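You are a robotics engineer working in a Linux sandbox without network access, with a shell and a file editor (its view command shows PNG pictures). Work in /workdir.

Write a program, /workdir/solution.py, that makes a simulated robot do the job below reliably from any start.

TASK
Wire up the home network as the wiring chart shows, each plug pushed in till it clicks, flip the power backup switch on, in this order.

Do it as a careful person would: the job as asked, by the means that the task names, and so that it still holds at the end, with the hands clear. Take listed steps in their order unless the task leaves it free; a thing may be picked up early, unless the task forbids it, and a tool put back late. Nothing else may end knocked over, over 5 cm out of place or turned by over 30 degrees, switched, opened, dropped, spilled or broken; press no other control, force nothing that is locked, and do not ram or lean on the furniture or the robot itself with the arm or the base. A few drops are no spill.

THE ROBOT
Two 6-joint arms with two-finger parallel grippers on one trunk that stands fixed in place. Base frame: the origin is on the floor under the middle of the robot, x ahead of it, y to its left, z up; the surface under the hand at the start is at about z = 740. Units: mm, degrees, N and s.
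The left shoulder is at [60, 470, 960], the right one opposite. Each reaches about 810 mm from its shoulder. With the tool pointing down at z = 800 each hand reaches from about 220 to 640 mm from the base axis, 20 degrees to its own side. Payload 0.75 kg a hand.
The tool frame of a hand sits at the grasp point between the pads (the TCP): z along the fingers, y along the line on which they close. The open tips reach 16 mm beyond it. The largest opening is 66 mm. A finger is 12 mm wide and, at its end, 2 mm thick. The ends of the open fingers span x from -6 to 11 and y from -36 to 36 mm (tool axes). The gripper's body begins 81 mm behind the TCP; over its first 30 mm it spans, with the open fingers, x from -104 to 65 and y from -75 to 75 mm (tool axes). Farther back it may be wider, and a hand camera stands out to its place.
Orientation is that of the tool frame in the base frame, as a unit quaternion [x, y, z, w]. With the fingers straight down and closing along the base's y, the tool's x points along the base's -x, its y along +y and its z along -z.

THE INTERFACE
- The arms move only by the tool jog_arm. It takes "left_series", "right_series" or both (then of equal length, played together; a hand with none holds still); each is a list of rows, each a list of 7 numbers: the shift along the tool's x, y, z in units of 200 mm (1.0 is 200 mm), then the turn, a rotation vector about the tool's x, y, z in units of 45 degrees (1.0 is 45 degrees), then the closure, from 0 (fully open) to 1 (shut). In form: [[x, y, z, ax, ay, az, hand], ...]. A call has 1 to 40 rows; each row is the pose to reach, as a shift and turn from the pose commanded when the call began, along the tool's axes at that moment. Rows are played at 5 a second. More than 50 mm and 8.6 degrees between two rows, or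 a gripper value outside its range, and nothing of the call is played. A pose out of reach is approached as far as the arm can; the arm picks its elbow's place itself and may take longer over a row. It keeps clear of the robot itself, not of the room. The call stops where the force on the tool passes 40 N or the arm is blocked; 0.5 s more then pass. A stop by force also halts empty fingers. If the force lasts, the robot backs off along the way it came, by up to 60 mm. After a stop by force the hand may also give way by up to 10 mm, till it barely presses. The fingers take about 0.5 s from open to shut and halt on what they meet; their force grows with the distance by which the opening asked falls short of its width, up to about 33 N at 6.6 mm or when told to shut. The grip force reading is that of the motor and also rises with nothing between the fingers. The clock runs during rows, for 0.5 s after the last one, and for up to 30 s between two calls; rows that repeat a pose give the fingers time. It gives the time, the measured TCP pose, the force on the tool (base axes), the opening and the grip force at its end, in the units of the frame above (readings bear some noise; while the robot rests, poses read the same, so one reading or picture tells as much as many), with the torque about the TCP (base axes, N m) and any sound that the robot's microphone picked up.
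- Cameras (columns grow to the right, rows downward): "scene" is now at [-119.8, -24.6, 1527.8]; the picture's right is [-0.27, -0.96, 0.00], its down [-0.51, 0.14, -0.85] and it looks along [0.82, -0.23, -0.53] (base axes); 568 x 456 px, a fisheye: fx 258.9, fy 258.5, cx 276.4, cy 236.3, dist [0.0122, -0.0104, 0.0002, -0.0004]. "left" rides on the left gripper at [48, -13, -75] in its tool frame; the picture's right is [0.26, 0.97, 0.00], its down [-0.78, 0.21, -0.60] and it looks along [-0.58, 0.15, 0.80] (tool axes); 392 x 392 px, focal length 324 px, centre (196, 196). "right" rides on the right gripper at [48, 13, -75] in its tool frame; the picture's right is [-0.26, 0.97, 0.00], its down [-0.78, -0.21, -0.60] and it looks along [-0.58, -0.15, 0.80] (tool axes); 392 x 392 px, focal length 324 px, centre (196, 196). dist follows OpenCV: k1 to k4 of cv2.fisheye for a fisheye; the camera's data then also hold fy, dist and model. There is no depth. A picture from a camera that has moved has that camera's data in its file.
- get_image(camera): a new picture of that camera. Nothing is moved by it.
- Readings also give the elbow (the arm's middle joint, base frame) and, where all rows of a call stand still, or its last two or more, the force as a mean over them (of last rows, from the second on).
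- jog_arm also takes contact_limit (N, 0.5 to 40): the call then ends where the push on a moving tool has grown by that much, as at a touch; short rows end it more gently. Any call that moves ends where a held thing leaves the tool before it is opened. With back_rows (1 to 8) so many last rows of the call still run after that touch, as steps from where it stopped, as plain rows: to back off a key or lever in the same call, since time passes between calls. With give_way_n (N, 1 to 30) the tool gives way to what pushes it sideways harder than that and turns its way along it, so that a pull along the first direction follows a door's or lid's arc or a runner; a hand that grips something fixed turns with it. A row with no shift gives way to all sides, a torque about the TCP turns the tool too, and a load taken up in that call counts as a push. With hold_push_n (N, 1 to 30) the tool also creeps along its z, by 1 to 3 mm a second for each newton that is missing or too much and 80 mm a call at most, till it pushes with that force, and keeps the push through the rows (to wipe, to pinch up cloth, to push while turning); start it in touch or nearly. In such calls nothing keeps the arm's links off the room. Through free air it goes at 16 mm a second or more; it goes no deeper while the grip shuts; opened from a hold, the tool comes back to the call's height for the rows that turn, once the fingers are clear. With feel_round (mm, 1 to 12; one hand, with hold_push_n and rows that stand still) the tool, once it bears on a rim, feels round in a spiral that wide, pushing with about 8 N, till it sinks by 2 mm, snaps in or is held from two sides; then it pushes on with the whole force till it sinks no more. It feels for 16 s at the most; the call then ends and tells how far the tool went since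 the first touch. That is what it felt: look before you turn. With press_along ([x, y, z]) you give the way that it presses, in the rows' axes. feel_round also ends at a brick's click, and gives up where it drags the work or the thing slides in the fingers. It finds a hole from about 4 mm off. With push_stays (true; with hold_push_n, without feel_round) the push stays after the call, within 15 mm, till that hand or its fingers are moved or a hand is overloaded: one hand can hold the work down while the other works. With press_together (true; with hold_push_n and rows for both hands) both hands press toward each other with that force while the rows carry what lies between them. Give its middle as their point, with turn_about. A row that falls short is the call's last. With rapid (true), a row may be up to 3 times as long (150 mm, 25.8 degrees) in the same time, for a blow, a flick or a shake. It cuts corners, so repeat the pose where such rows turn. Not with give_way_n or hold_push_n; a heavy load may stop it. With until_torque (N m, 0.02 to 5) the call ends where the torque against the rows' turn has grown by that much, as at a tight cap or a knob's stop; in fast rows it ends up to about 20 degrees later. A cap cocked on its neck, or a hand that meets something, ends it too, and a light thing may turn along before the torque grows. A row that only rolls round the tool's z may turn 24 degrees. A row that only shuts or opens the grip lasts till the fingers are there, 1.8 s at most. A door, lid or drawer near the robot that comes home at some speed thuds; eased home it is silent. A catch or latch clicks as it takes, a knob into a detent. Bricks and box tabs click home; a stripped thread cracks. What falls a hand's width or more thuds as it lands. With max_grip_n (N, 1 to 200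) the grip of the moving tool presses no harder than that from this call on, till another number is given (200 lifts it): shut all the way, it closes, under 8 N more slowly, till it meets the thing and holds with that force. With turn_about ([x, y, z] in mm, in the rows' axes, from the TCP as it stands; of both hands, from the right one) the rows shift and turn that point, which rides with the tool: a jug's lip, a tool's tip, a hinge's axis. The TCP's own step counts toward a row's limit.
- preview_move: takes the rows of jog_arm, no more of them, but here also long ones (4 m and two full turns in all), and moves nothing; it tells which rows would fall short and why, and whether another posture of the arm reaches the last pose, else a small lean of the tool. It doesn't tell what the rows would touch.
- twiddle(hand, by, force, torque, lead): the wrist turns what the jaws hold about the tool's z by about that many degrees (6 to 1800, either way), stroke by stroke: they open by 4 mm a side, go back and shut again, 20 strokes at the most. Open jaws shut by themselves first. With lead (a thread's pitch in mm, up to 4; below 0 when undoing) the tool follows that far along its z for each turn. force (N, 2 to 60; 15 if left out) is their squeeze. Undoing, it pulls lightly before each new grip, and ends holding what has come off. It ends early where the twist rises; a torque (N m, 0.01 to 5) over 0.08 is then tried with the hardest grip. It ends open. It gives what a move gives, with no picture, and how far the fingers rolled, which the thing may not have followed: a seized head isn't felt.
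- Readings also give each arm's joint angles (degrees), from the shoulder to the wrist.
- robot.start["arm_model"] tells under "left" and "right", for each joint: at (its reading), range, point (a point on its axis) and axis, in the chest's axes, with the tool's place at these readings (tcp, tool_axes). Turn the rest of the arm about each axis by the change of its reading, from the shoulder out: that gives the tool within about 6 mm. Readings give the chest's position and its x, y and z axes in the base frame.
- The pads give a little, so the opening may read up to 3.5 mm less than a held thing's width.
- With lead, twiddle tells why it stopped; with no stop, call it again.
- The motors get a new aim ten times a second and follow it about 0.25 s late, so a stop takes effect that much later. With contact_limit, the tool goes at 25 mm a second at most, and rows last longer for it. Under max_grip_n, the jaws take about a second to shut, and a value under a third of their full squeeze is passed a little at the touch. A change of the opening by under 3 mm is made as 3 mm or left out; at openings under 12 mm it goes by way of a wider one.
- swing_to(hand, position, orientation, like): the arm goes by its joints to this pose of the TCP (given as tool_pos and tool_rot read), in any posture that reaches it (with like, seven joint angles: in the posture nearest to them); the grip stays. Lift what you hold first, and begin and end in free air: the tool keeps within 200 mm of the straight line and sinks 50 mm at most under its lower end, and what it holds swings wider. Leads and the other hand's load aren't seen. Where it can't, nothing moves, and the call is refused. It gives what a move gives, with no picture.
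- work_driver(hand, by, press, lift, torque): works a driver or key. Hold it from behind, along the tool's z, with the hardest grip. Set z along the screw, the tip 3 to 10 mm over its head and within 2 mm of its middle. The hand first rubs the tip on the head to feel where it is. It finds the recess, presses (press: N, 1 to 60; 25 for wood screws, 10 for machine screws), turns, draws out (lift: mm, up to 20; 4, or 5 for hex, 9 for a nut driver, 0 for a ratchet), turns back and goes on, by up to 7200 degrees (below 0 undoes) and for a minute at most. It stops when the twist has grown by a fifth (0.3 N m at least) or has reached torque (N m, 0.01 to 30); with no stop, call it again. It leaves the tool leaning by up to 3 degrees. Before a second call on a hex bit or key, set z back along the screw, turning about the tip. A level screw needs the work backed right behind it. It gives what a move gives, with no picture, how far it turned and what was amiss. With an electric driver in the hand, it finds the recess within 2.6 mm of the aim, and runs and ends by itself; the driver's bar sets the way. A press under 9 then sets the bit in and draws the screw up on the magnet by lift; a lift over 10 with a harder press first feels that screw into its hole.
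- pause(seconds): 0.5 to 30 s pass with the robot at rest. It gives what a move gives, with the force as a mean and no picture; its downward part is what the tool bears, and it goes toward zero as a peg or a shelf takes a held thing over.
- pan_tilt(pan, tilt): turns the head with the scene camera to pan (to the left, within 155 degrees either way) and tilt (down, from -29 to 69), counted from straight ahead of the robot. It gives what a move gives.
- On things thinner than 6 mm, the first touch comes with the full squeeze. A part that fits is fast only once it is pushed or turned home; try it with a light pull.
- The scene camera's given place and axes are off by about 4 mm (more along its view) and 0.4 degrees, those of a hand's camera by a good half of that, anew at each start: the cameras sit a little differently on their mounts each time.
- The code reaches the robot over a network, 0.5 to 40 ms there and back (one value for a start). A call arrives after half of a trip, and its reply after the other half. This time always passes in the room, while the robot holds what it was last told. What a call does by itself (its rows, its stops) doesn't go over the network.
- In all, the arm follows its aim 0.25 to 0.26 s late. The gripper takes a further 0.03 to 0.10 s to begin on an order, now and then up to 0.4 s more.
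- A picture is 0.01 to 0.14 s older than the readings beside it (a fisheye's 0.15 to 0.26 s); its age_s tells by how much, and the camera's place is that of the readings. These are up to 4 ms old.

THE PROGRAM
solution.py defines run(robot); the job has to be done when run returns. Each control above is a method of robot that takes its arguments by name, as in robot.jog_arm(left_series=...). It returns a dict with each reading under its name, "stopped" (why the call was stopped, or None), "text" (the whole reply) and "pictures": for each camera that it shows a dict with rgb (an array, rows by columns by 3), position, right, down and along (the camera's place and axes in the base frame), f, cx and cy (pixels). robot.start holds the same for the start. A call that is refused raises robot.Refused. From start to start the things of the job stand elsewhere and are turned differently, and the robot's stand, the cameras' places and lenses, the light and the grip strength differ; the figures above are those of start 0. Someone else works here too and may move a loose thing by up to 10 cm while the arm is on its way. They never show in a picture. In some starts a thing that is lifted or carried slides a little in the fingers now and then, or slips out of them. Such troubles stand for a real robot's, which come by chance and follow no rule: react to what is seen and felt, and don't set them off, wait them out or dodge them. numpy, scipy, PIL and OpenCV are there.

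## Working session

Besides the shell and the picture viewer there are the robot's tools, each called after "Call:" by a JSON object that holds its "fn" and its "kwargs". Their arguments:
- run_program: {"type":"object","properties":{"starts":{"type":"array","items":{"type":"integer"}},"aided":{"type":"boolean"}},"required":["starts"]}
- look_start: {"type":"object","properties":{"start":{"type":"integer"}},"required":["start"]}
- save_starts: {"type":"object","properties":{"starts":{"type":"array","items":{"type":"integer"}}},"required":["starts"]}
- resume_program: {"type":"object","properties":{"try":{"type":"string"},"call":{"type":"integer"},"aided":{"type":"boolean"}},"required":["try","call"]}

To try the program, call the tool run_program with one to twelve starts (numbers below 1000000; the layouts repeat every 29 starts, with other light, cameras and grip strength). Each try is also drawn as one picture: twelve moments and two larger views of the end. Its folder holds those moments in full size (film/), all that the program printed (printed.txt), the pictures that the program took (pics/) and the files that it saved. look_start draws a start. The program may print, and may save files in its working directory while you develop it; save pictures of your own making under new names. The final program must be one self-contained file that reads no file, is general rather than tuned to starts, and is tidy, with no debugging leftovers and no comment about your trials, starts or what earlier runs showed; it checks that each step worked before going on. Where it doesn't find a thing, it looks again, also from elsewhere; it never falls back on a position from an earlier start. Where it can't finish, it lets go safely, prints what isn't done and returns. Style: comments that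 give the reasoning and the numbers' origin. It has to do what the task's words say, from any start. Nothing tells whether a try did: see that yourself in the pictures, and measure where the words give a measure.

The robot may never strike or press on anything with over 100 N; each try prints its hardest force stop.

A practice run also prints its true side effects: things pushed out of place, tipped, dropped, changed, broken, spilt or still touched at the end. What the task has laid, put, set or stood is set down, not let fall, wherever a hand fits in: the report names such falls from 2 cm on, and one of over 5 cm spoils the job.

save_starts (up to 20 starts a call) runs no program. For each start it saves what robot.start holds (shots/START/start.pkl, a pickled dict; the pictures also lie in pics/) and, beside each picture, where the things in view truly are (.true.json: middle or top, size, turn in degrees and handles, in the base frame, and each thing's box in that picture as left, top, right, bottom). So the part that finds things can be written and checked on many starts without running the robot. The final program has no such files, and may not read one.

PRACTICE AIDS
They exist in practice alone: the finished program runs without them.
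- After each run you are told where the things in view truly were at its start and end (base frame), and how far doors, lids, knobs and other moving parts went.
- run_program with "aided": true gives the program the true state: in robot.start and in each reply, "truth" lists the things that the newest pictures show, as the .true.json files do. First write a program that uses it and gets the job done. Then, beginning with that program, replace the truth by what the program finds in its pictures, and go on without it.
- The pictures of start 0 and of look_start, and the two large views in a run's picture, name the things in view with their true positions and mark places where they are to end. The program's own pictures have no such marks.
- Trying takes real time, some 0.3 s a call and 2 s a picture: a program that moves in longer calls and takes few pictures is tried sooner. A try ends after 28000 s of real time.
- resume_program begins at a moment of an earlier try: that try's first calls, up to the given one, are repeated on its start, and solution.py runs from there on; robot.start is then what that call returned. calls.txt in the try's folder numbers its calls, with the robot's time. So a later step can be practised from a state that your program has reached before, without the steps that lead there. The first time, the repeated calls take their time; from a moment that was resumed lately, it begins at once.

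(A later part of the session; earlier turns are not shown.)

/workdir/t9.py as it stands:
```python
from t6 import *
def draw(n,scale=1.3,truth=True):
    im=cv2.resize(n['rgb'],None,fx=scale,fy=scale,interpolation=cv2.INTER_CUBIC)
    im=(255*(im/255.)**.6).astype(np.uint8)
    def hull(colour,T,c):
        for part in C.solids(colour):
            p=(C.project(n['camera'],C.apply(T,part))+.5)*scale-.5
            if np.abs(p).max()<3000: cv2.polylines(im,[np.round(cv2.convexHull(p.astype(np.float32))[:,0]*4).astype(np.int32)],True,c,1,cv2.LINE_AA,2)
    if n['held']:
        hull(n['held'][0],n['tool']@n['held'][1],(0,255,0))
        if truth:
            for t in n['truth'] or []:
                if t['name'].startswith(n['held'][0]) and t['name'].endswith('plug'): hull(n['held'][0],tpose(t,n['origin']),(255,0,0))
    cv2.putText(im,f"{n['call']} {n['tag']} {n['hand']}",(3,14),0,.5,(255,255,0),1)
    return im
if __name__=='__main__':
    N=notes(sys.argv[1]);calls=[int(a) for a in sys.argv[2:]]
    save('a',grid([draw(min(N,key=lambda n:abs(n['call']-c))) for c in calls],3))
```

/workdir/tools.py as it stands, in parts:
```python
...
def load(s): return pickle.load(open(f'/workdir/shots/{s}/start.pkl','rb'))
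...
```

```bash
cd /workdir; sed -n 293,692p src/p5_job.py
```

```text
        self.look((*(end[:2, 3] + 2 * plugs) / 3, 0), 290)
        self.look((*(2 * end[:2, 3] + plugs) / 3, 0), 290)
        self.search(colour, [plugs, front])
        return True

    def drag(self, colour, arm, tools, height):
        """Pinches a cable at the first pose and takes it through the others, lifted by `height`.

        Returns the pose at which it was let go.
        """
        try:
            self.hover(arm, tools[0], height + 12)
            self.come_down(Grasp(0, arm, pose((0, 0, -1)) @ tools[0], 18, None), CABLE + 3)
            arm.grip(0)
            if not 1 < arm.opening < CABLE + 2:
                raise Setback(f'the fingers closed to {arm.opening:.1f} mm on the cable')
            for tool in tools:
                if np.linalg.norm(difference(pose((0, 0, height)) @ tool, arm.tool)) > 10:
                    arm.move(pose((0, 0, height)) @ tool, step=12)
            arm.move(pose((0, 0, 5)) @ tools[-1], step=5)
        except Setback as setback:
            print(f'{colour} lead: {setback}')
            self.bad_pinches.append(tools[0][:2, 3])
        end = arm.tool
        self.forget(colour)
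        self.let_go()
        return end

    def make_room(self, colour, tries, mishaps):
        """Drags a lead into the open, or another one off its plugs.  Tells whether it did."""
        # Only a plug, or cables side by side, fill two thirds of such a square.
        plugs = cv2.blur(self.traces[colour], (13, 13)) > .67
        hampered = plugs & self.missing(colour)
        for plug in self.sighted(colour):
            # Dragging may tangle leads, so a plug that is only hemmed in is first tried from above.
            if min(place[0] for place in finger_places(plug)) > (2 if mishaps else 3.2):
                hampered |= circle(plug.pose[:2, 3], BODY / 2)
        jobs = [] if keyed(colour) else [(colour, np.zeros_like(plugs))]
        jobs += [(other, widened(plugs, 25)) for other in CHART
                 if other != colour and (self.traces[other] * widened(hampered, 9)).sum() > 25]
        for name, avoid in jobs:
            if len(self.open_sockets(name)) == 2 and tries[name] < 3:
                tries[name] += 1
                if self.draw_out(name, avoid):
                    return True
        return False

    # ---- getting past finished leads

    def finished(self):
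        """A map of the leads that are plugged in at both ends."""
        return sum(trace * (not self.open_sockets(colour)) for colour, trace in self.traces.items())

    def loops_beside(self, socket):
        """The finished leads, but for those that hang round this socket."""
        return [colour for colour in CHART if not self.open_sockets(colour) and np.prod(
            [SOCKET_Y[end] - SOCKET_Y[socket] for end in CHART[colour][1:]]) > 0]

    def caught(self, plug, socket):
        """How far (mm) behind a plug's middle it or its cable last passes under such a lead, or 0.

        A plug that is carried off from there hooks that lead and pulls it out of its socket.
        """
        own = self.traces[plug.colour]
        places = cable_behind(own, plug.pose)[0]
        places = np.vstack([np.linspace(plug.pose[:2, 3], places[0], 24, False),
                            *np.linspace(places[:-1], places[1:], 5, False, axis=1)])
        loops = sum((self.traces[colour] for colour in self.loops_beside(socket)), 0 * own)
        under = np.flatnonzero((on_plan(loops, places) > .5) & (on_plan(own, places) < .5))
        return under[-1] if len(under) > 1 else 0

    def tugs(self, plug, socket):
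        """Pulls that bring a plug back to where its cable lies clear: place, direction and end."""
        places, yaws = cable_behind(self.traces[plug.colour], plug.pose)
        others = np.uint8(sum(self.traces.values()) > .5)
        cv2.polylines(others, [np.int32(places - PLAN[0, 0])[:, ::-1].copy()], False, 0, 10)
        behind = BODY / 2 + SLEEVE + 5 * np.arange(len(places))
        finished = self.finished()
        costs = (40 * on_plan(cv2.blur(np.float32(others), (31, 31)), places, 1) + behind / 80
                 + 3 * ramp(places[:, 0], -90, -40)
                 + 9 * (on_plan(self.traces[plug.colour], places) < .5)
                 + 9 * on_plan(widened(finished, 14), places)
                 + 9 * (behind < max(self.caught(plug, socket), behind[0]) + 25))
        for place in self.bad_pinches:
            costs[np.linalg.norm(places - place, axis=1) < 15] = 9
        for k in takewhile(lambda k: costs[k] < 6, np.argsort(costs)):
            # A cable that is taken over a finished lead, and runs on under it, hooks that lead.
            line = places[k] + toward(yaws[k]) * np.arange(min(behind[k] + 40, 145))[:, None]
            free = np.argmax(np.r_[on_plan(finished, line) > .5, True]) - 25
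            end = places[k] + toward(yaws[k]) * free
            # The shortest leads are 335 mm long; a fifth of what is left has to stay slack.
            if free >= 40 and EDGE < end[0] < -60 and all(
                    np.linalg.norm(end - anchor)
                    < max(np.linalg.norm(places[k] - anchor), .8 * (335 - behind[k]))
                    for anchor in self.anchors(plug.colour)):
                yield places[k], yaws[k], end

    def swings(self, colour):
        """Pulls that swing a half-wired lead round its socket, so that its plug trails behind."""
        (anchor,), (socket,) = self.anchors(colour), self.open_sockets(colour)
        away = np.linalg.norm(self.course(colour) - anchor, axis=1)
        # Nearer to the socket than 230 mm, the cable may be off the table.
        for place, direction in self.pinches(colour, 230 - abs(away - 230)):
            end = anchor + .9 * turn(z=40 * outward(colour, socket))[:2, :2] @ (place - anchor)
            yield place, direction, np.clip(end, (EDGE + 40, -400), (-120, 400))

    def plan_pull(self, pulls):
        """The arm and its poses for the first of these pulls that can be made, or None."""
        for place, direction, end in pulls:
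            for way in self.ways_to_pinch(place, direction, self.arms):
                tools = [self.pinch_pose(*way, point, (0, 10)) for point in (place, end)]
                if tools[1] is not None:
                    return way[0], tools
        return None

    def pull(self, colour, pulls):
        """Moves a plug by pulling on its cable.  Tells whether it touched the lead."""
        places = [plug.pose[:2, 3] for plug in self.sighted(colour)]
        plan = self.plan_pull(pulls)
        if plan is None:
            return False
        arm, tools = plan
        self.drag(colour, arm, tools, 35)           # the fingertips pass over hanging cables
        self.look((*tools[0][:2, 3], 0), 290)
        self.search(colour, places + [tools[1][:2, 3]])
        return True

    def tug(self, plug, socket):
        self.look(apply(plug.pose, (-80, 0, 0)), 220)
        return self.pull(plug.colour, self.tugs(plug, socket))

    def swing(self, colour):
        """Brings a plug into the open that is hidden, wedged or over the table's edge."""
        for place, _, _ in islice(self.swings(colour), 1):
            self.look((*place, 0), 220)
        return self.pull(colour, self.swings(colour))

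    def carrying(self, place, yaw):
        """The hand's pose with the held plug's cable hanging down at a place, or as near it as the
        arm gets.  The cable's stiffness carries it 80 mm back; tipping the plug up adds reach."""
        arm = self.active
        for shift, share, tip in product(range(0, 501, 25), (1, .5, 0), (0, 20, 40)):
            plug = (pose(np.add(place, (0, shift * arm.side, 0)), turn(z=share * yaw))
                    @ pose((80 - .75 * tip, 0, 0), turn(y=-tip)))
            if arm.reaches(plug @ inverse(self.held.pose)):
                return plug @ inverse(self.held.pose)
        raise Setback('the lead can\'t be lifted out')

    def lift_out(self):
        """Lifts the held lead till it hangs free, which slips it out of the others and untwists it,
        and lays it out behind the finished ones.  Returns where its free end is to be expected."""
        arm, (colour, held, _, socket, origin) = self.active, self.held
        height, side, end = HANGING[CHART[colour][0]], outward(colour, socket), SOCKET_Y[socket]
        if arm not in (way[1] for way in self.inserters(colour, socket)):
            side, end = -arm.side, self.middle - 150 * arm.side     # toward the other arm
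        start = hanging_place(end, side)
        arm.travel(self.carrying((-240, origin[1, 3], height), 0), 70)
        arm.move(self.carrying((-270, start, height), 70 * side))
        arm.call('pause', seconds=3)    # the lead swings by 80 mm, and comes to rest in that time
        # Going aside about as fast as down, the hand lays the cable out without a coil.
        arm.move(self.carrying((-170, start + 260 * side, 75), 60 * side))
        self.held = self.held._replace(origin=arm.tool @ held)
        return landing(end, side)

    # ---- choosing

    def inserters(self, colour, socket):
        """The arms and pitches with which a plug can be pushed into a socket, best first."""
        ways = []
        for arm, pitch in product(self.arms, PITCHES):
            tool = home(socket) @ hold(colour, pitch)
            cost = abs(pitch - PITCHES[0]) / 100 + max(0, arm.stretch(tool) - 555) / 25
            if cost < 1.7 and arm.reaches(tool, 600) and not collides(tool, 20, obstacles([])):
                ways.append((cost, arm, pitch))
        return sorted(ways, key=lambda way: way[0])

    def socket_for(self, plug):
        """The socket that a plug is to go to, and what that costs."""
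        colour, sockets = plug.colour, self.open_sockets(plug.colour)
        others = [other.pose for other in self.sighted(colour) if other is not plug]
        rest = [other[:2, 3] for other in others] or self.course(colour)
        if len(sockets) == 1 or not len(rest):
            return sockets[0], 3 * bool(self.caught(plug, sockets[0]))
        # A lead keeps the bend of its U, so the left end gets the left socket.  Otherwise the lead
        # is twisted, and then it rolls the other plug over or stands up in a coil.
        left = turn(z=heading(plug.pose))[:2, 1]
        side = int(np.copysign(1, (plug.pose[:2, 3] - np.mean(rest, 0)) @ left))
        socket, later = sockets[::side]
        if CHART[colour][0] == 'jack':  # this lead is limp, and has no room beside the speaker
            return sockets[1], .5 * (side > 0)
        if self.liftable(colour):
            crowding = cv2.blur(self.clutter(colour), (101, 101))
            cramped = 290 - abs(SOCKET_Y[socket] - hanging_place(SOCKET_Y[socket], side))
            return socket, 5 * on_plan(crowding, landing(SOCKET_Y[socket], side))[0] + cramped / 30
        # Carried across the U's other leg, 62 mm away, the plug would lay its cable over that.
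        leg = others[0] if others else plug.pose @ pose((0, -62 * side, 0))
        crossing = ramp(-side * (inverse(leg) @ home(socket))[1, 3], -62, 28)
        # Once one end is in, the other can't be laid just anywhere, so the easy socket comes last.
        return socket, (12 * crossing + 5 * self.inserters(colour, later)[0][0]
                        + 3 * bool(self.caught(plug, socket)))

    def liftable(self, colour):
        """Whether a lead may be lifted out: it is loose, and its plugs have no upper side."""
        return not keyed(colour) and len(self.open_sockets(colour)) == 2

    def plan_grasp(self, plug, socket, arms=None):
        """The cheapest grasp of a loose plug, or None."""
        boxes = obstacles(self.seated)
        ways = [(*way, socket) for way in self.inserters(plug.colour, socket)]
        ways += [(2 + abs(pitch - 26) / 100, arm, pitch, None) for arm in self.arms
                 for pitch in (26, 34, 42, 10, 0, -15)]
        # Beside a seated plug the fingers may push on its cable and loosen it; right under it,
        # where that is stiff, they would lever it out.
        x, y = plug.pose[:2, 3]
        aside = min((abs(y - SOCKET_Y[taken]) for taken in self.seated), default=99)
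        risk = 4 * (x > -85 and aside < 22) + 5 * (x > -70 and aside < 9)
        # A plug that is gripped only by its top is not held well enough to be pushed in.
        options = [(risk + cost + effort, arm, aim if low < CABLE else None,
                    (pitch, along, low, room))
                   for cost, along, low, room in finger_places(plug)
                   for effort, arm, pitch, aim in ways if arm in (arms or self.arms)]
        for cost, arm, aim, how in sorted(options, key=lambda option: option[0]):
            tool, opening = tool_at(plug, *how)
            if (arm.stretch(tool) < WRIST_REACH and not collides(tool, opening, boxes)
                    and arm.reaches(tool)
                    and arm.reaches(pose((0, 0, 30)) @ tool, WRIST_REACH + 5)):
                return Grasp(cost, arm, tool, opening, aim)
        return None

    def choose(self, colour, close):
        """The end of a lead to take next, its socket and its grasp; None for what there isn't."""
        choices = [(100, None, None, None)]
        for plug in self.sighted(colour):
            socket, cost = self.socket_for(plug)
            grasp = self.plan_grasp(plug, socket)
            # A plug in the close view needs no second look.
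            cost += (grasp.cost if grasp else 50) - .6 * (plug.view is close)
            choices.append((cost, plug, socket, grasp))
        return min(choices, key=lambda choice: choice[0])[1:]

    # ---- taking and laying down

    def take(self, plug, socket, grasp):
        """Grips a plug that has just been looked at, and lifts it.  Returns the grasp used."""
        arm, colour = grasp.arm, plug.colour
        # The view from above gave the plug's place.  One from the side tells its tilt, which has
        # to be right within 3 degrees or the nose jams, and one from behind its roll.
        views = [plug.view]
        yaws = sorted(heading(plug.pose) + np.array([-65, 65]),
                      key=lambda yaw: abs(wrapped(yaw - arm.bearing(grasp.tool))))
        if self.face(plug.pose[:3, 3], 200, yaws, [arm], 0):
            views.append(self.observe())
        self.hover(arm, grasp.tool, 28)
        views.append(self.observe())
        lying, agreement = max((fit_lying(colour, views, plug.pose, 8, roll) for roll in (-15, 15)),
                               key=lambda fit: fit[1])
        if agreement < .7:
            raise Setback('the plug is no longer where it was')
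        grasp = self.plan_grasp(plug._replace(pose=lying), socket, [arm])
        if grasp is None:
            raise Setback('the plug lies so that the hand can\'t take it')
        self.come_down(grasp, shape_of(colour).height)
        self.seize(colour, lying, socket)
        # The nose is first drawn out from under whatever it might hook on its way up.
        if (plug.covered[ALONG > 0].any() or lying[0, 3] > -70
                or on_plan(widened(self.finished(), 15), apply(lying, (22, 0, 0))[:2])[0]):
            arm.move(pose(turn(z=heading(lying)) @ (-25, 0, 6)) @ arm.tool, step=8)
        arm.move(pose((0, 0, 45)) @ arm.tool, step=12)
        return grasp

    def hover(self, arm, tool, height):
        """Brings a hand over a pose, shut, so that no raised cable gets between the fingers."""
        self.use(arm)
        arm.grip(2)
        arm.travel(pose((0, 0, height)) @ tool, 90)

    def come_down(self, grasp, height):
        """Opens the fingers just over the top of a thing, and lowers them beside it."""
        arm, up = grasp.arm, np.cross(grasp.tool[:3, 1], np.cross((0, 0, 1), grasp.tool[:3, 1]))
        arm.move(pose(up * (height + 5)) @ grasp.tool)
        if arm.support < 8:             # in free air, the joints' friction reads as up to 4.5 N
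            arm.nudge(difference(pose(up * (height + 2.5)) @ grasp.tool, arm.tool))
        if arm.support > 8:
            raise Setback('something stiff is in the fingers\' way')
        arm.grip(grasp.opening)
        arm.nudge(difference(pose(up * (height - 1)) @ grasp.tool, arm.tool))
        free = arm.support
        for above in np.linspace(height - 1, 0, 4)[1:]:
            if arm.support < free + 8:
                off = difference(pose(up * above) @ grasp.tool, arm.tool)
                arm.nudge(off * [.5, .5, 1, .5, .5, .5])
        for _ in range(3):              # fingers that bear on the table can't shut
            if arm.support > free + 8:
                arm.nudge(np.r_[up, 0, 0, 0])
        arm.lag = np.clip(arm.lag, -SLACK, SLACK)

    def seize(self, colour, plug, socket):
        arm = self.active
        arm.grip(0)
        # The pads give by about 1 mm.  A wider grip has caught a cable as well.
        if not -2.5 < arm.opening - shape_of(colour).width < 1:
            raise Setback(f'the fingers closed to {arm.opening:.1f} mm on the plug')
        # The fingers have centred the plug and turned it into their plane.
        seen = inverse(arm.tool) @ plug
        tilt = np.degrees(np.arctan2(-seen[2, 0], seen[0, 0]))
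        gripped = pose(seen[:3, 3] * [1, 0, 1], turn(y=tilt))
        self.held = Held(colour, gripped, gripped, socket, plug)

    def holding(self):
        return self.held and self.active.opening > shape_of(self.held.colour).width - 3.5

    def check_grip(self):
        """Measures the held plug anew, and makes sure that it still sits as it was gripped."""
        arm, colour, gripped = self.active, self.held.colour, self.held.gripped
        if not self.holding():
            raise Setback('the plug slipped out of the fingers')
        view = self.observe()
        plug, agreement = fit_held(colour, view, arm.tool @ gripped)
        if agreement < .75:
            plug, agreement = fit_held(colour, view, arm.tool @ gripped, 5)
        self.held = self.held._replace(pose=inverse(arm.tool) @ plug)
        slip = difference(self.held.pose, gripped)
        if agreement < .6 or np.linalg.norm(slip[:3]) > 4 or np.linalg.norm(slip[3:]) > 8:
            raise Setback('the plug has shifted in the fingers')

    def free_spot(self):
        """A clear place where the held plug can be laid, and taken again for its socket.

        A cable that is bent or pushed together throws its plug about, so the plug is swung round
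        the lead's middle, about 170 mm behind where it lay.  The end of a loose lead stays put if
        it is turned by up to 40 degrees from there; that of a half-wired one springs back.
        """
        arm, (colour, held, _, socket, plug) = self.active, self.held
        grip, bend = inverse(held), apply(plug, (-170, 0, 0))
        clutter, anchors = self.clutter(colour), self.anchors(colour)
        mess = cv2.blur(clutter, (39, 61)) + 2 * cv2.blur(clutter, (23, 41))
        for place in self.spots[colour]:        # a plug that is taken again did not lie well there
            mess += .3 * circle(place, 25)
        ways = self.inserters(colour, socket)
        ways = [way for way in ways if anchors or way[0] < ways[0][0] + .3]
        spots = []
        for x, y in product(range(-280, -75, 10), range(-400, 400, 8)):
            natural = direction_of((x - bend[0], y - bend[1]))
            cost = (20 * mess[x - PLAN[0, 0, 0], y - PLAN[0, 0, 1]] + abs(x + 130) / 300
                    + (abs(y - plug[1, 3]) + abs(y - SOCKET_Y[socket])) / 300
                    + abs(np.hypot(x - bend[0], y - bend[1]) - 170) / (60 if anchors else 200)
                    + sum(2 * ramp(np.hypot(x, y - end[1]), 190, 130) for end in anchors))
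            spots += [(cost + abs(off) / 200, (x, y), natural + off)
                      for off in ((0,) if anchors else (-40, -20, 0, 20, 40))]
        for _, place, yaw in sorted(spots):
            spot = pose((*place, shape_of(colour).height / 2), turn(z=yaw))
            if (arm.stretch(spot @ grip) < WRIST_REACH
                    and any(other.stretch(spot @ hold(colour, pitch)) < WRIST_REACH - 20
                            for _, other, pitch in ways)
                    and arm.reaches(spot @ grip)):
                self.spots[colour].append(place)
                return spot
        return pose((-230, self.middle + 30 * arm.side, shape_of(colour).height / 2))

    def lay_down(self, spot):
        arm = self.active
        tool = spot @ inverse(self.held.pose)
        tool = pose((0, 0, max(0, .8 - lowest_tip(tool, 0)))) @ tool
        arm.travel(pose((0, 0, 20)) @ tool, 80)
        arm.move(pose((0, 0, 5)) @ tool, step=6)
        arm.move(tool, step=3)
        self.let_go()

    def let_go(self):
        """Opens the fingers and rises; if a cable holds them back, it tries to slip it off."""
        arm, self.held = self.active, None
        for opening, aside in ((arm.opening + 12, 0), (45, 0), (14, 20), (14, -40)):
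            arm.grip(opening)
            try:
                if aside:
                    arm.move(pose((0, aside, 0)) @ arm.tool, step=8)
                arm.move(pose((-8, 0, 50)) @ arm.tool, step=12)
                return
            except Setback:
                continue
        raise Setback(f'the {arm.hand} hand is caught')

    # ---- plugging in

    def push(self, offset):
        """One push at the socket, the tip set off by (y, z).  Returns how it ended, and where."""
        arm, (colour, held, _, socket, _) = self.active, self.held
        nose = shape_of(colour).nose
        tip = held @ pose((BODY / 2 + nose, 0, 0))
        mouth = np.array([0, SOCKET_Y[socket], SOCKET_Z])
        goal = pose(mouth + (0, *offset))
        # Once all joints have taken up their slack in a run-up, small steps stay within 0.5 mm.
        arm.move(pose((-24, 0, 0)) @ goal @ inverse(tip))
        slack = []
        for _ in range(20):
            off = difference(arm.tool @ tip, goal)
            if off[0] > (-2.2 if np.hypot(*off[1:3]) < .9 else -1):
                break
            ahead = 3.5 if off[0] < -8 else 1.5 if off[0] < -2.2 else .6
            if not arm.nudge(np.r_[ahead, -.4 * off[1:]]):
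```

```bash
cd /workdir; python t9.py 038_start523 345 358 364 390 425 464 950 978 985
```

```text
(no output)
```

View /workdir/v/a.png

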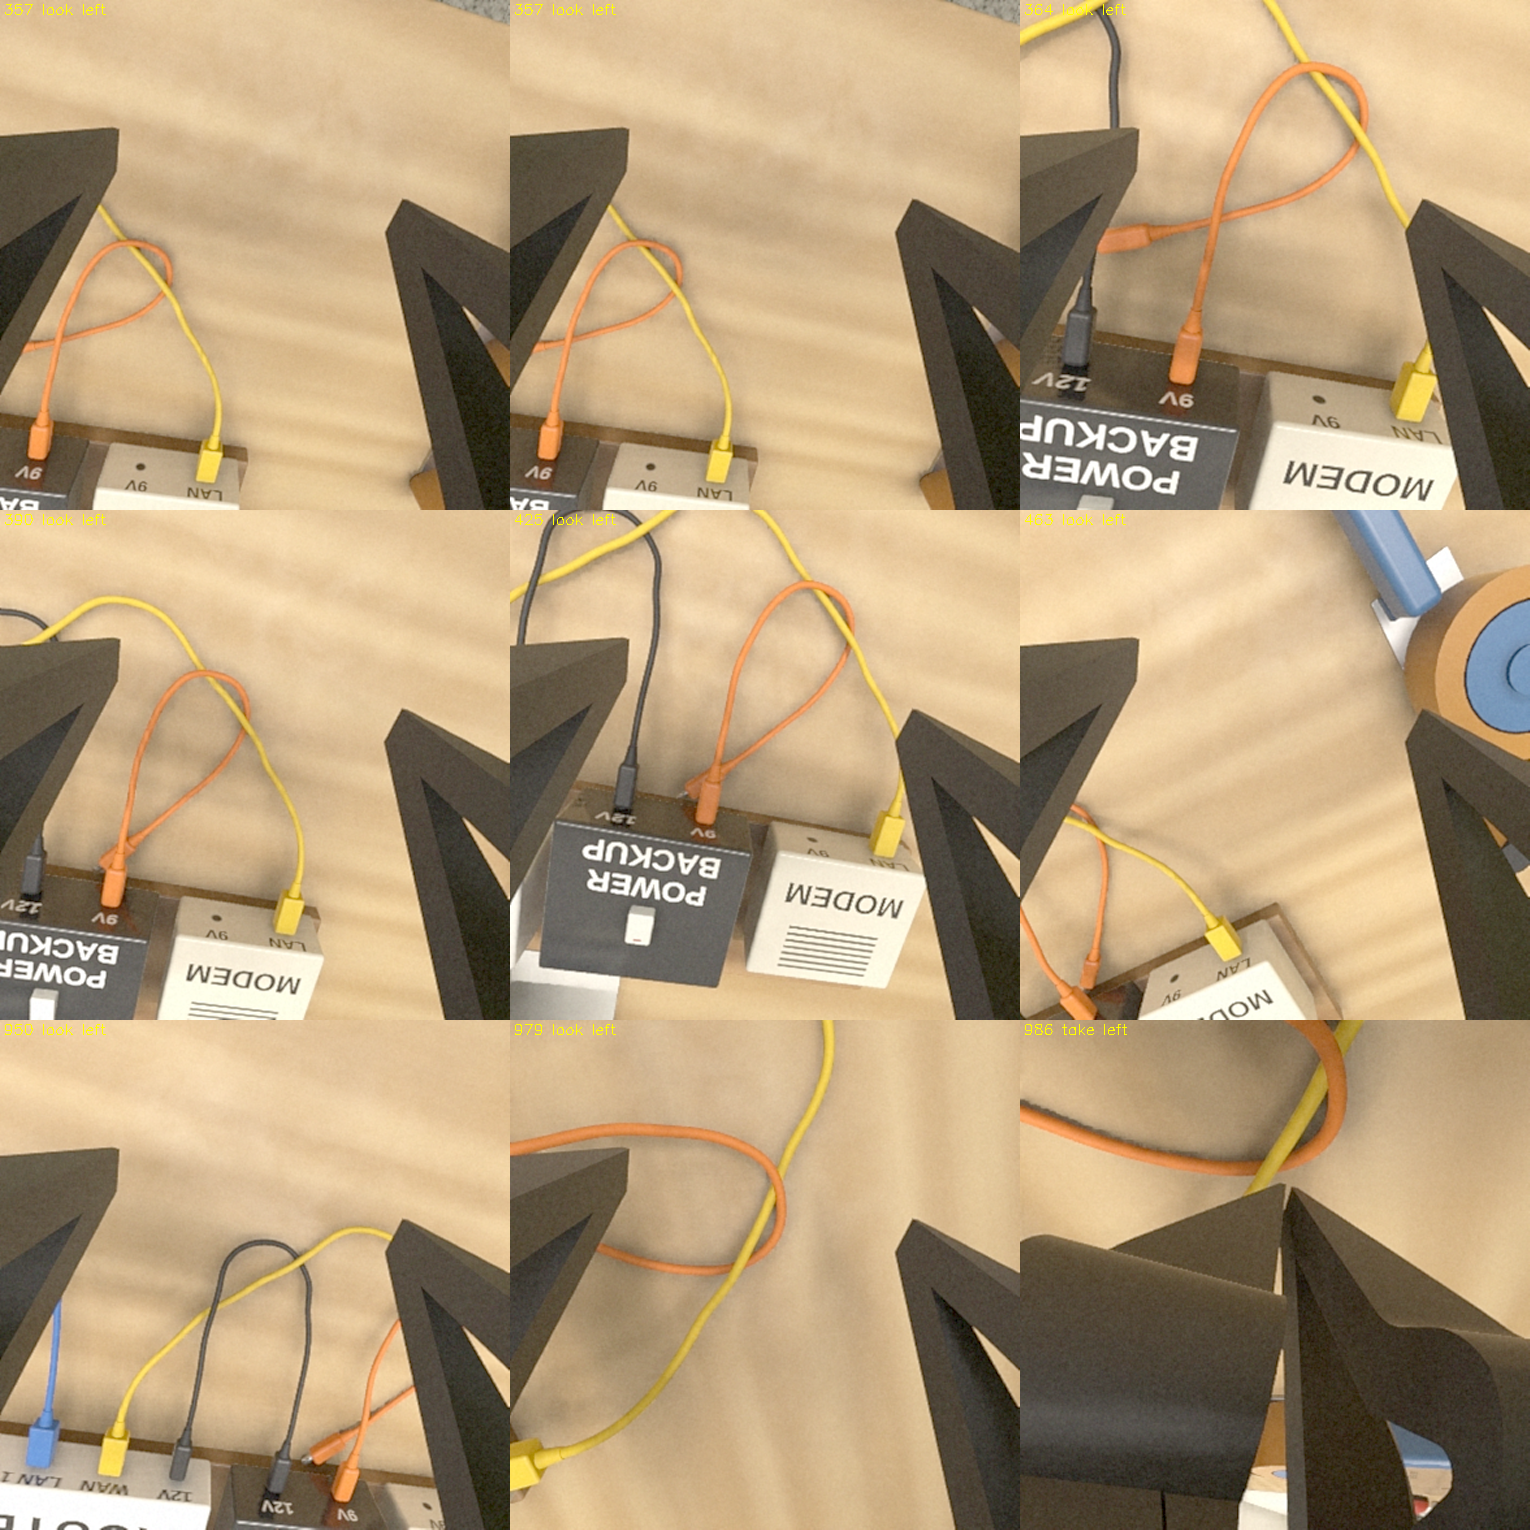

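```bash
cd /workdir; python t9.py 038_start523 297 300 305 309 330 357; python t10.py 038_start523 312 332 | cut -c1-170; grep -n "HANGING" -B3 -A22 src/p4_plan.py | sed -n 1,70p
```

```text
312 3 cmd [ 0.4 -0.  -2. ] pos [451.8  91.  769.4] q [ 48.7  43.7  83.  -20.5  39.5  67.4] F [-2.  0.  3.]   
313 3 cmd [ 1.1  0.  -2.7] pos [451.7  91.3 766.3] q [ 48.7  44.   83.  -20.5  39.3  67.4] F [-0.  1.  2.]   
314 3 cmd [ 1.2 -0.1 -3.1] pos [451.5  93.1 761.4] q [ 48.6  44.5  83.  -20.5  39.1  67.4] F [-5.  5.  3.]   
315 3 cmd [ 1.3 -1.  -1.6] pos [454.2  92.1 760.9] q [ 48.6  44.7  83.  -21.5  38.4  68.4] F [-2.  4.  2.]   
316 3 cmd [0. 0. 0.] pos [453.9  92.6 759.8] q [ 48.6  44.9  82.8 -21.3  38.8  68.2] F [-5.  7.  1.]   
317 6 cmd [ 2.8 -5.  62.9] pos [452.8  93.4 799. ] q [ 48.5  40.4  82.4 -18.8  43.7  64.9] F [-1.  2. -4.]   
318 2 cmd [-0.1 -0.1 10.3] pos [452.9  93.4 809.3] q [ 48.5  39.3  82.2 -18.4  44.9  64.4] F [-1.  1. -4.]   
319 17 cmd [-69.7  -5.  286. ] pos [ 377.6   88.6 1114.1] q [ 55.7  19.8  54.8 -13.8  91.3  56.4] F [-7.  9. -7.]   
320 18 cmd [271.8 187.9  12.6] pos [ 305.6  411.4 1120.9] q [ -8.2 -27.2 109.1  27.8  90.9 -72.4] F [-0. -1.  1.]   
321 pause
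322 21 cmd [ 141.6 -196.7 -319.9] pos [415.6 166.6 822.4] q [ 36.5  23.9 108.7  19.8  28.2 -32.2] F [-5.  5.  1.]   
323 3 cmd [ 1.8 -2.2 27.6] pos [415.1 165.6 834.2] q [ 36.7  22.4 108.5  18.9  29.5 -30.9] F [-1.  1. -4.]   
324 16 cmd [-67.7 106.4 -21.4] pos [476.6 272.4 831.5] q [ 28.8  22.1 109.1 -15.8  30.2  48.5] F [-4.  2.  1.]   
325 4 cmd [ -0.7   2.4 -39.9] pos [481.4 272.2 795.4] q [ 28.7  27.4 109.2 -20.2  24.7  53.5] F [ 3. -2.  3.]   
326 get_image
327 3 cmd [16.   1.9 -1. ] pos [492.6 277.2 790. ] q [ 27.   29.4 106.2 -16.   26.4  47.2] F [-7.  4.  1.]   
328 3 cmd [ 3.5 -1.1  1.3] pos [495.5 276.  790.8] q [ 26.9  29.7 105.4 -15.6  26.9  46.8] F [-8.  3.  1.]   
329 3 cmd [ 3.5 -0.6  1. ] pos [498.9 275.2 791.5] q [ 26.9  30.  104.6 -15.3  27.4  46.3] F [-8.  3.  1.]   
330 3 cmd [ 3.5 -0.3  0.8] pos [502.5 274.4 792.1] q [ 26.7  30.5 103.5 -14.9  28.   45.8] F [-7.  3.  1.]   
331 3 cmd [3.5 0.  0.5] pos [505.8 274.4 792.9] q [ 26.5  30.7 102.9 -14.6  28.1  45.2] F [-7.  3.  1.]   
6-# the back of the hand is still 15 mm over the cables.  The more pitch, the farther the reach; near
7-# the shoulder it takes less, or the wrist would be straight.
8-PITCHES = (22, 26, 30, 34, 38, 42, 14)
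9:HANGING = {'dc': 360, 'jack': 420}      # held this high, a lead's other end is off the table
10-# A way to take a plug.  With no socket it serves only to lay the plug down in a better place.
11-# Costs, here and below, only rank choices.  Their yardstick: laying a plug down and taking it
12-# again costs 2, a grip by its top alone 3, and one that is likely to catch a cable 6.
13-Grasp = namedtuple('Grasp', 'cost arm tool opening socket')
14-
15-
16-def home(socket):
17-    """The pose of a plug that is pushed home: its body touches the device."""
18-    return pose((-BODY / 2, SOCKET_Y[socket], SOCKET_Z))
19-
20-
21-def outward(colour, socket):
22-    """1 for the left one of a lead's two sockets, -1 for the right one."""
23-    return 1 if socket == CHART[colour][1] else -1
24-
25-
26-def hanging_place(end, side):
27-    """The y at which a lead is let down, to be laid out toward y = end: 290 mm before that, but
28-    within the free part of the table."""
29-    return np.clip(end - 290 * side, -400, 400)
30-
31-
```

View /workdir/v/a.png

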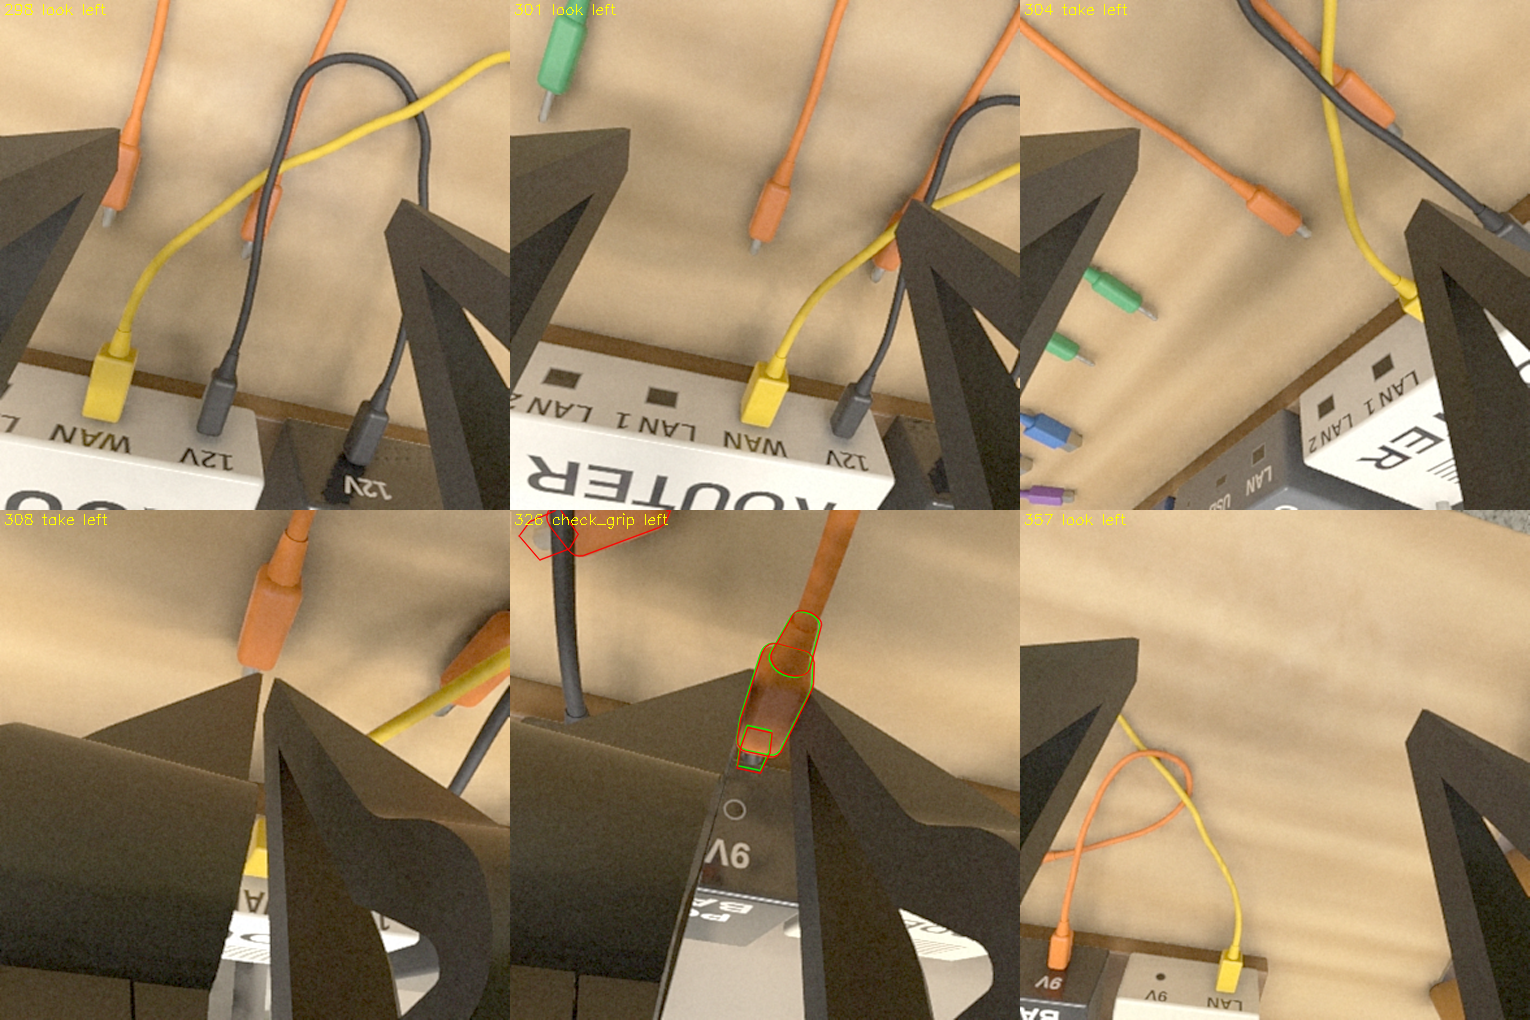

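```bash
cd /workdir; python - <<'E'
import json,glob
f=sorted(glob.glob('shots/0/pics/*scene*.true.json'))[0]
d=json.load(open(f))
for t in (d if isinstance(d,list) else d.get('things',d)):
    if 'lead' in t['name']: print({k:v for k,v in t.items() if k!='box'})
E
sed -n 1,75p src/p0_head.py; sed -n 31,60p src/p4_plan.py; cat j1.py | head -120
```

```text
{'name': 'yellow network lead', 'centre': [392.0, 312.0, 743.0], 'corners': [[300.0, 313.0, 742.0], [492.0, 259.0, 746.0], [503.0, 319.0, 746.0], [308.0, 348.0, 742.0]], 'top_z': 747.0}
{'name': 'orange power lead', 'centre': [365.0, 107.0, 743.0], 'corners': [[311.0, 123.0, 742.0], [314.0, 84.0, 742.0], [440.0, 83.0, 746.0], [434.0, 144.0, 746.0]], 'top_z': 746.0}
{'name': 'black power lead', 'centre': [297.0, 338.0, 745.0], 'corners': [[238.0, 348.0, 742.0], [243.0, 312.0, 744.0], [366.0, 331.0, 749.0], [370.0, 361.0, 746.0]], 'top_z': 750.0}
{'name': 'blue network lead', 'centre': [290.0, -149.0, 743.0], 'corners': [[226.0, -167.0, 742.0], [368.0, -190.0, 746.0], [375.0, -128.0, 746.0], [232.0, -125.0, 742.0]], 'top_z': 747.0}
{'name': 'purple usb lead', 'centre': [396.0, -240.0, 743.0], 'corners': [[329.0, -238.0, 742.0], [463.0, -296.0, 745.0], [485.0, -238.0, 745.0], [343.0, -199.0, 742.0]], 'top_z': 745.0}
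{'name': 'green audio lead', 'centre': [390.0, -56.0, 743.0], 'corners': [[315.0, -75.0, 742.0], [482.0, -89.0, 745.0], [483.0, -27.0, 745.0], [321.0, -31.0, 742.0]], 'top_z': 745.0}
"""Wire up the home network as its chart shows, then switch the power backup on.

The arms' readings are off by several degrees, while a socket leaves about a millimetre of play.
So the row of devices serves as the measuring rod: every hand picture that shows it tells where
that camera truly is, and from many such pictures each arm learns its own joint offsets.  Plugs
are found by colour, measured again in the fingers, lined up with their sockets and pushed home.

Lengths are in mm, angles in degrees unless said otherwise, poses are 4 x 4 matrices.  All work is
done in the row frame: its origin is on the table under the middle of the router's front, x points
into the sockets, y to the left and z up.
"""
from collections import Counter, namedtuple
from copy import copy
from functools import cache
from itertools import islice, product, takewhile

import cv2
import numpy as np
from scipy.spatial.transform import Rotation

cv2.setNumThreads(1)

# ------------------------------------------------------------------------------------------------
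# The things of the job.  Their sizes were measured by triangulation in hand pictures; where the
# row stands and where the leads lie is found anew in the pictures.
# ------------------------------------------------------------------------------------------------
TABLE_Z = 740.0                 # the table top in the base frame, from the robot's description
BOARD = 18.0                    # thickness of the board that carries the devices
SOCKET_Z = 40.0                 # all sockets are at this height above the table

# Middle, size, grey of case and print, then the print: on top (word, mm behind the front, height,
# width) and on the front (word, y of the socket under it, its kind, height, width).
Device = namedtuple('Device', 'y width depth height grey ink top front')
DEVICES = {
    'modem': Device(280, 100, 90, 45, .80, .10, [('MODEM', 26.5, 13.9, 75.2)],
                    [('LAN', 24, 'net', 8.9, 24.6), ('9V', -24, 'dc', 8.7, 14.7)]),
    'power backup': Device(160, 110, 100, 52, .15, .80,
                           [('POWER', 33.4, 12.6, 65.9), ('BACKUP', 14.2, 12.6, 74.4)],
                           [('9V', 25, 'dc', 8.7, 14.7), ('12V', -25, 'dc', 8.9, 21.6)]),
    'router': Device(0, 180, 110, 45, .85, .10, [('ROUTER', 32.3, 22.8, 137.6)],
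                     [('12V', 66, 'dc', 8.9, 21.6), ('WAN', 22, 'net', 8.2, 28.6),
                      ('LAN 1', -22, 'net', 7.9, 33.7), ('LAN 2', -66, 'net', 7.9, 33.7)]),
    'mini computer': Device(-175, 140, 120, 52, .35, .85,
                            [('MINI', 39.2, 13.6, 37.8), ('COMPUTER', 18.2, 13.4, 108.6)],
                            [('LAN', 44, 'net', 8.9, 24.6), ('USB', 0, 'usb', 8.65, 24.8),
                             ('AUDIO', -44, 'jack', 7.6, 34.5)]),
    'desktop disk': Device(-300, 80, 120, 48, .28, .85,
                           [('DESKTOP', 35.5, 9.35, 61.5), ('DISK', 21.3, 9.3, 30.2)],
                           [('USB', 0, 'usb', 8.65, 24.8)]),
    'desk speaker': Device(-392.5, 75, 80, 100, .28, .85,
                           [('DESK', 25.6, 9.1, 32.5), ('SPEAKER', 12.5, 9.0, 57.4)],
                           [('IN', 0, 'jack', 9.2, 11.2)]),
}
HOLES = {'net': (12.9, 9.1), 'usb': (13.0, 5.5), 'dc': (6.5, 6.5), 'jack': (4.5, 4.5)}
SOCKET_Y = {(name, word): d.y + y for name, d in DEVICES.items() for word, y, *_ in d.front}

# The wiring chart: each lead's colour, its kind of plug and the two sockets that it joins.  It
# sets no order.  A finished lead hangs over the loose ones, which then have to be dragged out and
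# may roll over; so on each half of the row the plugs that have an upper side come first.
CHART = {
    'yellow': ('net', ('modem', 'LAN'), ('router', 'WAN')),
    'black': ('dc', ('power backup', '12V'), ('router', '12V')),
    'orange': ('dc', ('modem', '9V'), ('power backup', '9V')),
    'blue': ('net', ('router', 'LAN 1'), ('mini computer', 'LAN')),
    'purple': ('usb', ('mini computer', 'USB'), ('desktop disk', 'USB')),
    'green': ('jack', ('mini computer', 'AUDIO'), ('desk speaker', 'IN')),
}


class Setback(Exception):
    """A step didn't work; the job goes on from a new look."""


# A picture that shows too little for a fit is a setback like any other.
TROUBLES = (Setback, ValueError, IndexError, cv2.error)

def landing(end, side):
    """Where that lead's free end comes to lie."""
    return np.array([-200, hanging_place(end, side) + 100 * side])


def keyed(colour):
    return CHART[colour][0] in ('net', 'usb')


def hold(colour, pitch, along=0.0):
    """The tool in the frame of a plug, with the fingertips 1.2 mm over the plug's underside."""
    tips = apply(tool_pose((0, 0, 0), 0, pitch), FINGER[2:4])
    return tool_pose((along - tips[:, 0].mean(), 0,
                      1.2 - shape_of(colour).height / 2 - tips[:, 2].min()), 0, pitch)


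def lowest_tip(tool, opening):
    return min(apply(tool, finger_outline(opening, side)[1:4])[:, 2].min() for side in (-1, 1))


def roll_of(plug):
    return np.degrees(np.arctan2(plug[2, 1], plug[2, 2]))


def hand_points(opening):
    """Points on the fingers and on the gripper's body, in tool axes, from the description."""
    fingers = [lattice(np.linspace(-2 - 35 * t, TIP_BACK + 19.5 * t, 3),
                       np.outer([-1, 1], opening / 2 + np.array([0, 2.1 + 40 * t])).ravel(),
                       [TIP_Z - (TIP_Z + 81) * t]) for t in np.linspace(0, 1, 14)]
import sys
def ypr(P): return Rotation.from_matrix(P[:3,:3]).as_euler('ZYX',degrees=True).round().astype(int)
Base=Job
FILM=False
ONLY=tuple(CHART)
class Job(Base):
    def __init__(s,r): Base.__init__(s,r);s.out=open('trace.txt','w')
    def say(s,*a): print(f"[{len(s.robot.log)-1}]",*a,file=s.out,flush=True)
    def err(s,col,P):
        r=[r for n,k,r in s.robot.log if n=='get_image'][-1];c=apply(P,((shape_of(col).nose-10)/2,0,0))
        T=[t for t in r.get('truth',[]) if t['name'].startswith(col) and t['name'].endswith('plug') and np.linalg.norm(t['centre']-ORIGIN-c)<25]
        if not T: return None
        t=min(T,key=lambda t:np.linalg.norm(t['centre']-ORIGIN-c));return np.r_[turn(z=-heading(P))@(c-(t['centre']-ORIGIN)),ypr(P)[1]-(90-t['tilt'])].round(1)
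    def observe(s,*a,**k):
        v=Base.observe(s,*a,**k);a=s.active;r=s.robot.log[-1][2]
        s.robot.notes.append(dict(call=len(s.robot.log)-1,tag=sys._getframe(1).f_code.co_name,hand=a.hand,rgb=r['pictures'][a.hand]['rgb'],camera=a.camera,tool=a.tool,mount=a.mount,free=v.known,opening=a.opening,truth=r.get('truth'),origin=ORIGIN,held=s.held and tuple(s.held),seated=dict(s.seated)))
        return v
    def plan_grasp(s,plug,k,arms=None):
        g=Base.plan_grasp(s,plug,k,arms)
        if arms: s.say('  lies',ypr(plug.pose),'err',s.err(plug.colour,plug.pose),g and (g.socket,round(g.opening)))
        return g
    def found(s): s.say('  found',[(p.colour[:3],*p.pose[:2,3].round().astype(int).tolist()) for p in s.loose])
    def survey(s): s.say('SWEEP 0');Base.survey(s);s.found()
    def sweep(s,col,c): s.say('SWEEP',col,c);Base.sweep(s,col,c);s.found()
    def draw_out(s,col,avoid):
        s.plan=None;n=len(s.robot.log)
        try: r=Base.draw_out(s,col,avoid)
        except Setback as e: s.say('DRAG',col,'SETBACK',e);raise
        if r: s.say(f'DRAG {col} from call {n}',s.plan[0].hand,'off' if avoid.any() else '',[(*T[:2,3].round().astype(int).tolist(),round(s.plan[0].yaw(T))) for T in (s.plan[1][0],s.plan[1][1],s.plan[1][-1])],'->',[(*p.pose[:2,3].round().astype(int).tolist(),round(heading(p.pose))) for p in s.sighted(col)])
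        return r
    def drag(s,*a):
        try: return Base.drag(s,*a)
        except Setback as e: s.say('DRAG  SETBACK',e);raise
    def pull(s,col,pulls):
        n=len(s.robot.log);s.plan=None;was=[(*p.pose[:2,3].round().astype(int).tolist(),round(heading(p.pose))) for p in s.sighted(col)];r=Base.pull(s,col,pulls)
        s.say(f'DRAG {pulls.__name__} {col} from call {n}',was,s.plan and [T[:2,3].round().astype(int).tolist() for T in s.plan[1]],'->',[(*p.pose[:2,3].round().astype(int).tolist(),round(heading(p.pose))) for p in s.sighted(col)]);return r
    def plan_pull(s,*a): s.plan=Base.plan_pull(s,*a);return s.plan
    def lift_out(s):
        a=s.active;M=a.move;n=[]
        def move(T,*k,**kw):
            M(T,*k,**kw);P=T@s.held[1]
            n.append((*P[:2,3].round().astype(int).tolist(),*ypr(P)[:2].tolist()))
            if FILM and P[2,3]>70: cv2.imwrite(f'lift_{len(s.robot.log):04}.png',s.robot.get_image(camera='scene')['pictures']['scene']['rgb'][...,::-1])
        a.move=move
        try: r=Base.lift_out(s)
        finally: del a.move
        s.say('  lay LIFT',*n[-2:],r.round());return r
    def wire(s,c):
        r=Base.wire(s,c)
        if not r: s.say('SWEEP GAVE UP',c)
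        return r
    def plan_drag(s,*a): s.plan=Base.plan_drag(s,*a);return s.plan
    def take(s,plug,k,g):
        s.say('TAKE',plug.colour,plug.pose[:2,3].round(),f'yaw {heading(plug.pose):.0f} cost {g.cost:.1f} x{s.socket_for(plug)[1]:.1f} {g.arm.hand} p{np.degrees(np.arccos(-g.tool[2,2])):.0f}',g.socket and SOCKET_Y[g.socket],'room',plug.room.min(1),'cov',plug.covered.sum(),'end',3-len(s.open_sockets(plug.colour)))
        try: return Base.take(s,plug,k,g)
        except Setback as e: s.say('  SETBACK',e);raise
    def check_grip(s):
        try: Base.check_grip(s)
        finally:
            if s.holding(): s.say(f'  held w{s.active.opening:.1f} d',difference(inverse(s.held.gripped)@s.held[1],pose())[[0,1,2,4,5]].round(1),'err',s.err(s.held[0],s.active.tool@s.held[1]))
    def plug_in(s):
        try: return Base.plug_in(s)
        except Setback as e: s.say('  SETBACK',e);raise
    def push(s,*a):
        a0=s.active;P=a0.press;log=[]
        def press(t,sl,f,p): log.append((f[0],ypr(t@s.held[1])[1]));return P(t,sl,f,p)
        a0.press=press
        try: r=Base.push(s,*a)
        finally: del a0.press
        s.say('  push',r[0],a[0],r[1] if r[1] is None else r[1].round(1),f"x {(s.active.tool@s.held[1])[0,3]+14:.1f}",*( [f'F{max(log)[0]:.0f}',f'tilt{log[-1][1]}'] if log else []));return r
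    def lay_down(s,spot):
        s.say('  lay',spot[:2,3],round(heading(spot)));return Base.lay_down(s,spot)
    def inspect(s):
        global fit_seated
        F=fit_seated;log=[]
        def f(c,v,p):
            r=F(c,v,p);log.append(f'{c[:2]}{-r[0]:.1f}/{r[1]:.2f}');return r
        fit_seated=f;pop=s.popped()
        try: return Base.inspect(s)
        finally: fit_seated=F;s.say('CHECK','pop' if pop else '',*log,len(s.seated))
    def press_home(s,k,gap):
        n=len(s.robot.log);col=s.seated[k];L=s.let_go;S=s.seize;x=[]
        def seize(*a): S(*a);x.append(s.active.tool);x.append(s.active.heard)
        def let_go():
            if x: s.say(f'  PRESS {col} {SOCKET_Y[k]} from {n} gap {gap:.1f} w{s.active.opening:.1f} moved',difference(s.active.tool,x[0]).round(1),repr(s.active.heard[len(x[1]):]))
            L()
        s.seize,s.let_go=seize,let_go
        try: Base.press_home(s,k,gap)
        except Setback as e: s.say('  SETBACK press',col,e);raise
        finally: del s.seize,s.let_go
    def withdraw(s):
        if s.switched and 'truth' in s.robot.start: s.say('FINAL');s.inspect()
        Base.withdraw(s)
    def switch_is_on(s):
        r=Base.switch_is_on(s);s.say('SWITCH',r,s.active.heard[-20:]);return r
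run=wrap(run)
```

```bash
cd /workdir; python tr.py 038_start446 | cut -c1-200 | tail -22; python tr.py 038_start156 | cut -c1-200 | tail -8
```

```text
038_start446 [1545] H 12 m 5 b 1
   [48] SWEEP 0 n=11
   [384] DRAG tugs orange from call 385 [(-134, 67, -58)] None -> [(-134, 67, -58)]
   [570] purple [-28 -329] yaw -7 x0.0 right p26 None room [14 14] cov 0 end 1 [-7 1 -2] lay [-130 -176] 23
   [757] green [-102 -53] yaw -16 x0.5 left p26 None room [14 14] cov 0 end 1 [-16 1 2] lay LIFT (-243, -120, -70, 0) (-138, -361, -60, -20) [-200 -144] lay [-180 -320] -70
   [866] SWEEP green 0 n=1
   [874] green [-330 -253] yaw 179 x0.0 right p42 -219 room [14 14] cov 25 end 2 !plug is no longer where it w
   [916] DRAG swings green from call 895 [] [[-213, -251], [-238, -400]] -> []
   [916] SWEEP green -40 n=0
   [983] DRAG swings green from call 965 [] [[-148, -448], [-113, -399]] -> []
   [983] SWEEP green 40 n=0
   [1051] DRAG swings green from call 1030 [] [[-135, -437], [-119, -399]] -> []
   [1051] SWEEP GAVE UP green
   [1051] SWEEP green 0 n=0
   [1118] DRAG swings green from call 1100 [] [[-150, -448], [-113, -398]] -> []
   [1118] SWEEP green -40 n=0
   [1190] DRAG swings green from call 1167 [] [[-272, -383], [-204, -395]] -> [(-277, -342, 150)]
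   [1193] green [-277 -342] yaw 150 x0.0 right p42 -219 room [14 14] cov 0 end 2 [150 1 -2] m m H
   [1303] CHECK gr0.8/0.97 pu0.4/0.97 gr1.0/0.95 pu1.1/0.95 bl0.3/0.97 bl0.1/0.98 ye0.4/0.97 bl0.2/0.85 bl0.5/0.87 or0.5/0.99 or0.3/1.00 ye0.4/0.98 12
   [1514] SWITCH False 
   [1531] SWITCH True click
   [1545] CHECK ye0.4/0.98 or0.5/0.98 or0.4/1.00 bl0.7/0.90 bl0.2/0.86 ye0.4/0.96 bl1.0/0.98 bl1.7/0.94 pu1.2/0.95 gr1.8/0.95 pu0.9/0.95 gr0.8/0.97 12
038_start156 [1179] H 12 m 2 b 2
   [537] purple [-28 -329] yaw -6 x0.0 right p26 None room [14 14] cov 0 end 1 [-7 1 -2] lay [-130 -176] 23
   [683] green [-103 -53] yaw -16 x0.5 left p26 None room [14 14] cov 0 end 1 [-16 1 1] lay LIFT (-243, -116, -70, 0) (-138, -358, -60, -20) [-200 -141] lay [-160 -312] -60
   [785] green [-306 -260] yaw -172 x0.0 right p42 -219 room [14 14] cov 0 end 2 [-173 0 -7] m b m m H
   [939] CHECK gr0.9/0.95 pu0.4/0.97 gr1.7/0.95 pu0.9/0.93 bl0.4/0.96 bl1.2/0.97 ye0.3/0.95 bl0.4/0.83 bl0.3/0.84 bl0.9/0.87 bl0.4/0.82 bl0.6/0.82 bl1.0/0.87 or1.1/0.98 or0.6/0.99 ye0.3/1.00 12 !s pur
   [1145] SWITCH False 
   [1159] SWITCH True click
   [1179] CHECK ye0.4/1.00 or0.6/0.99 or0.2/0.97 bl0.4/0.87 bl0.3/0.83 bl0.5/0.85 bl1.2/0.87 ye1.2/0.91 bl1.2/0.98 bl1.2/0.93 pu1.0/0.94 gr1.5/0.94 pu0.7/0.96 gr1.0/0.97 12
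```

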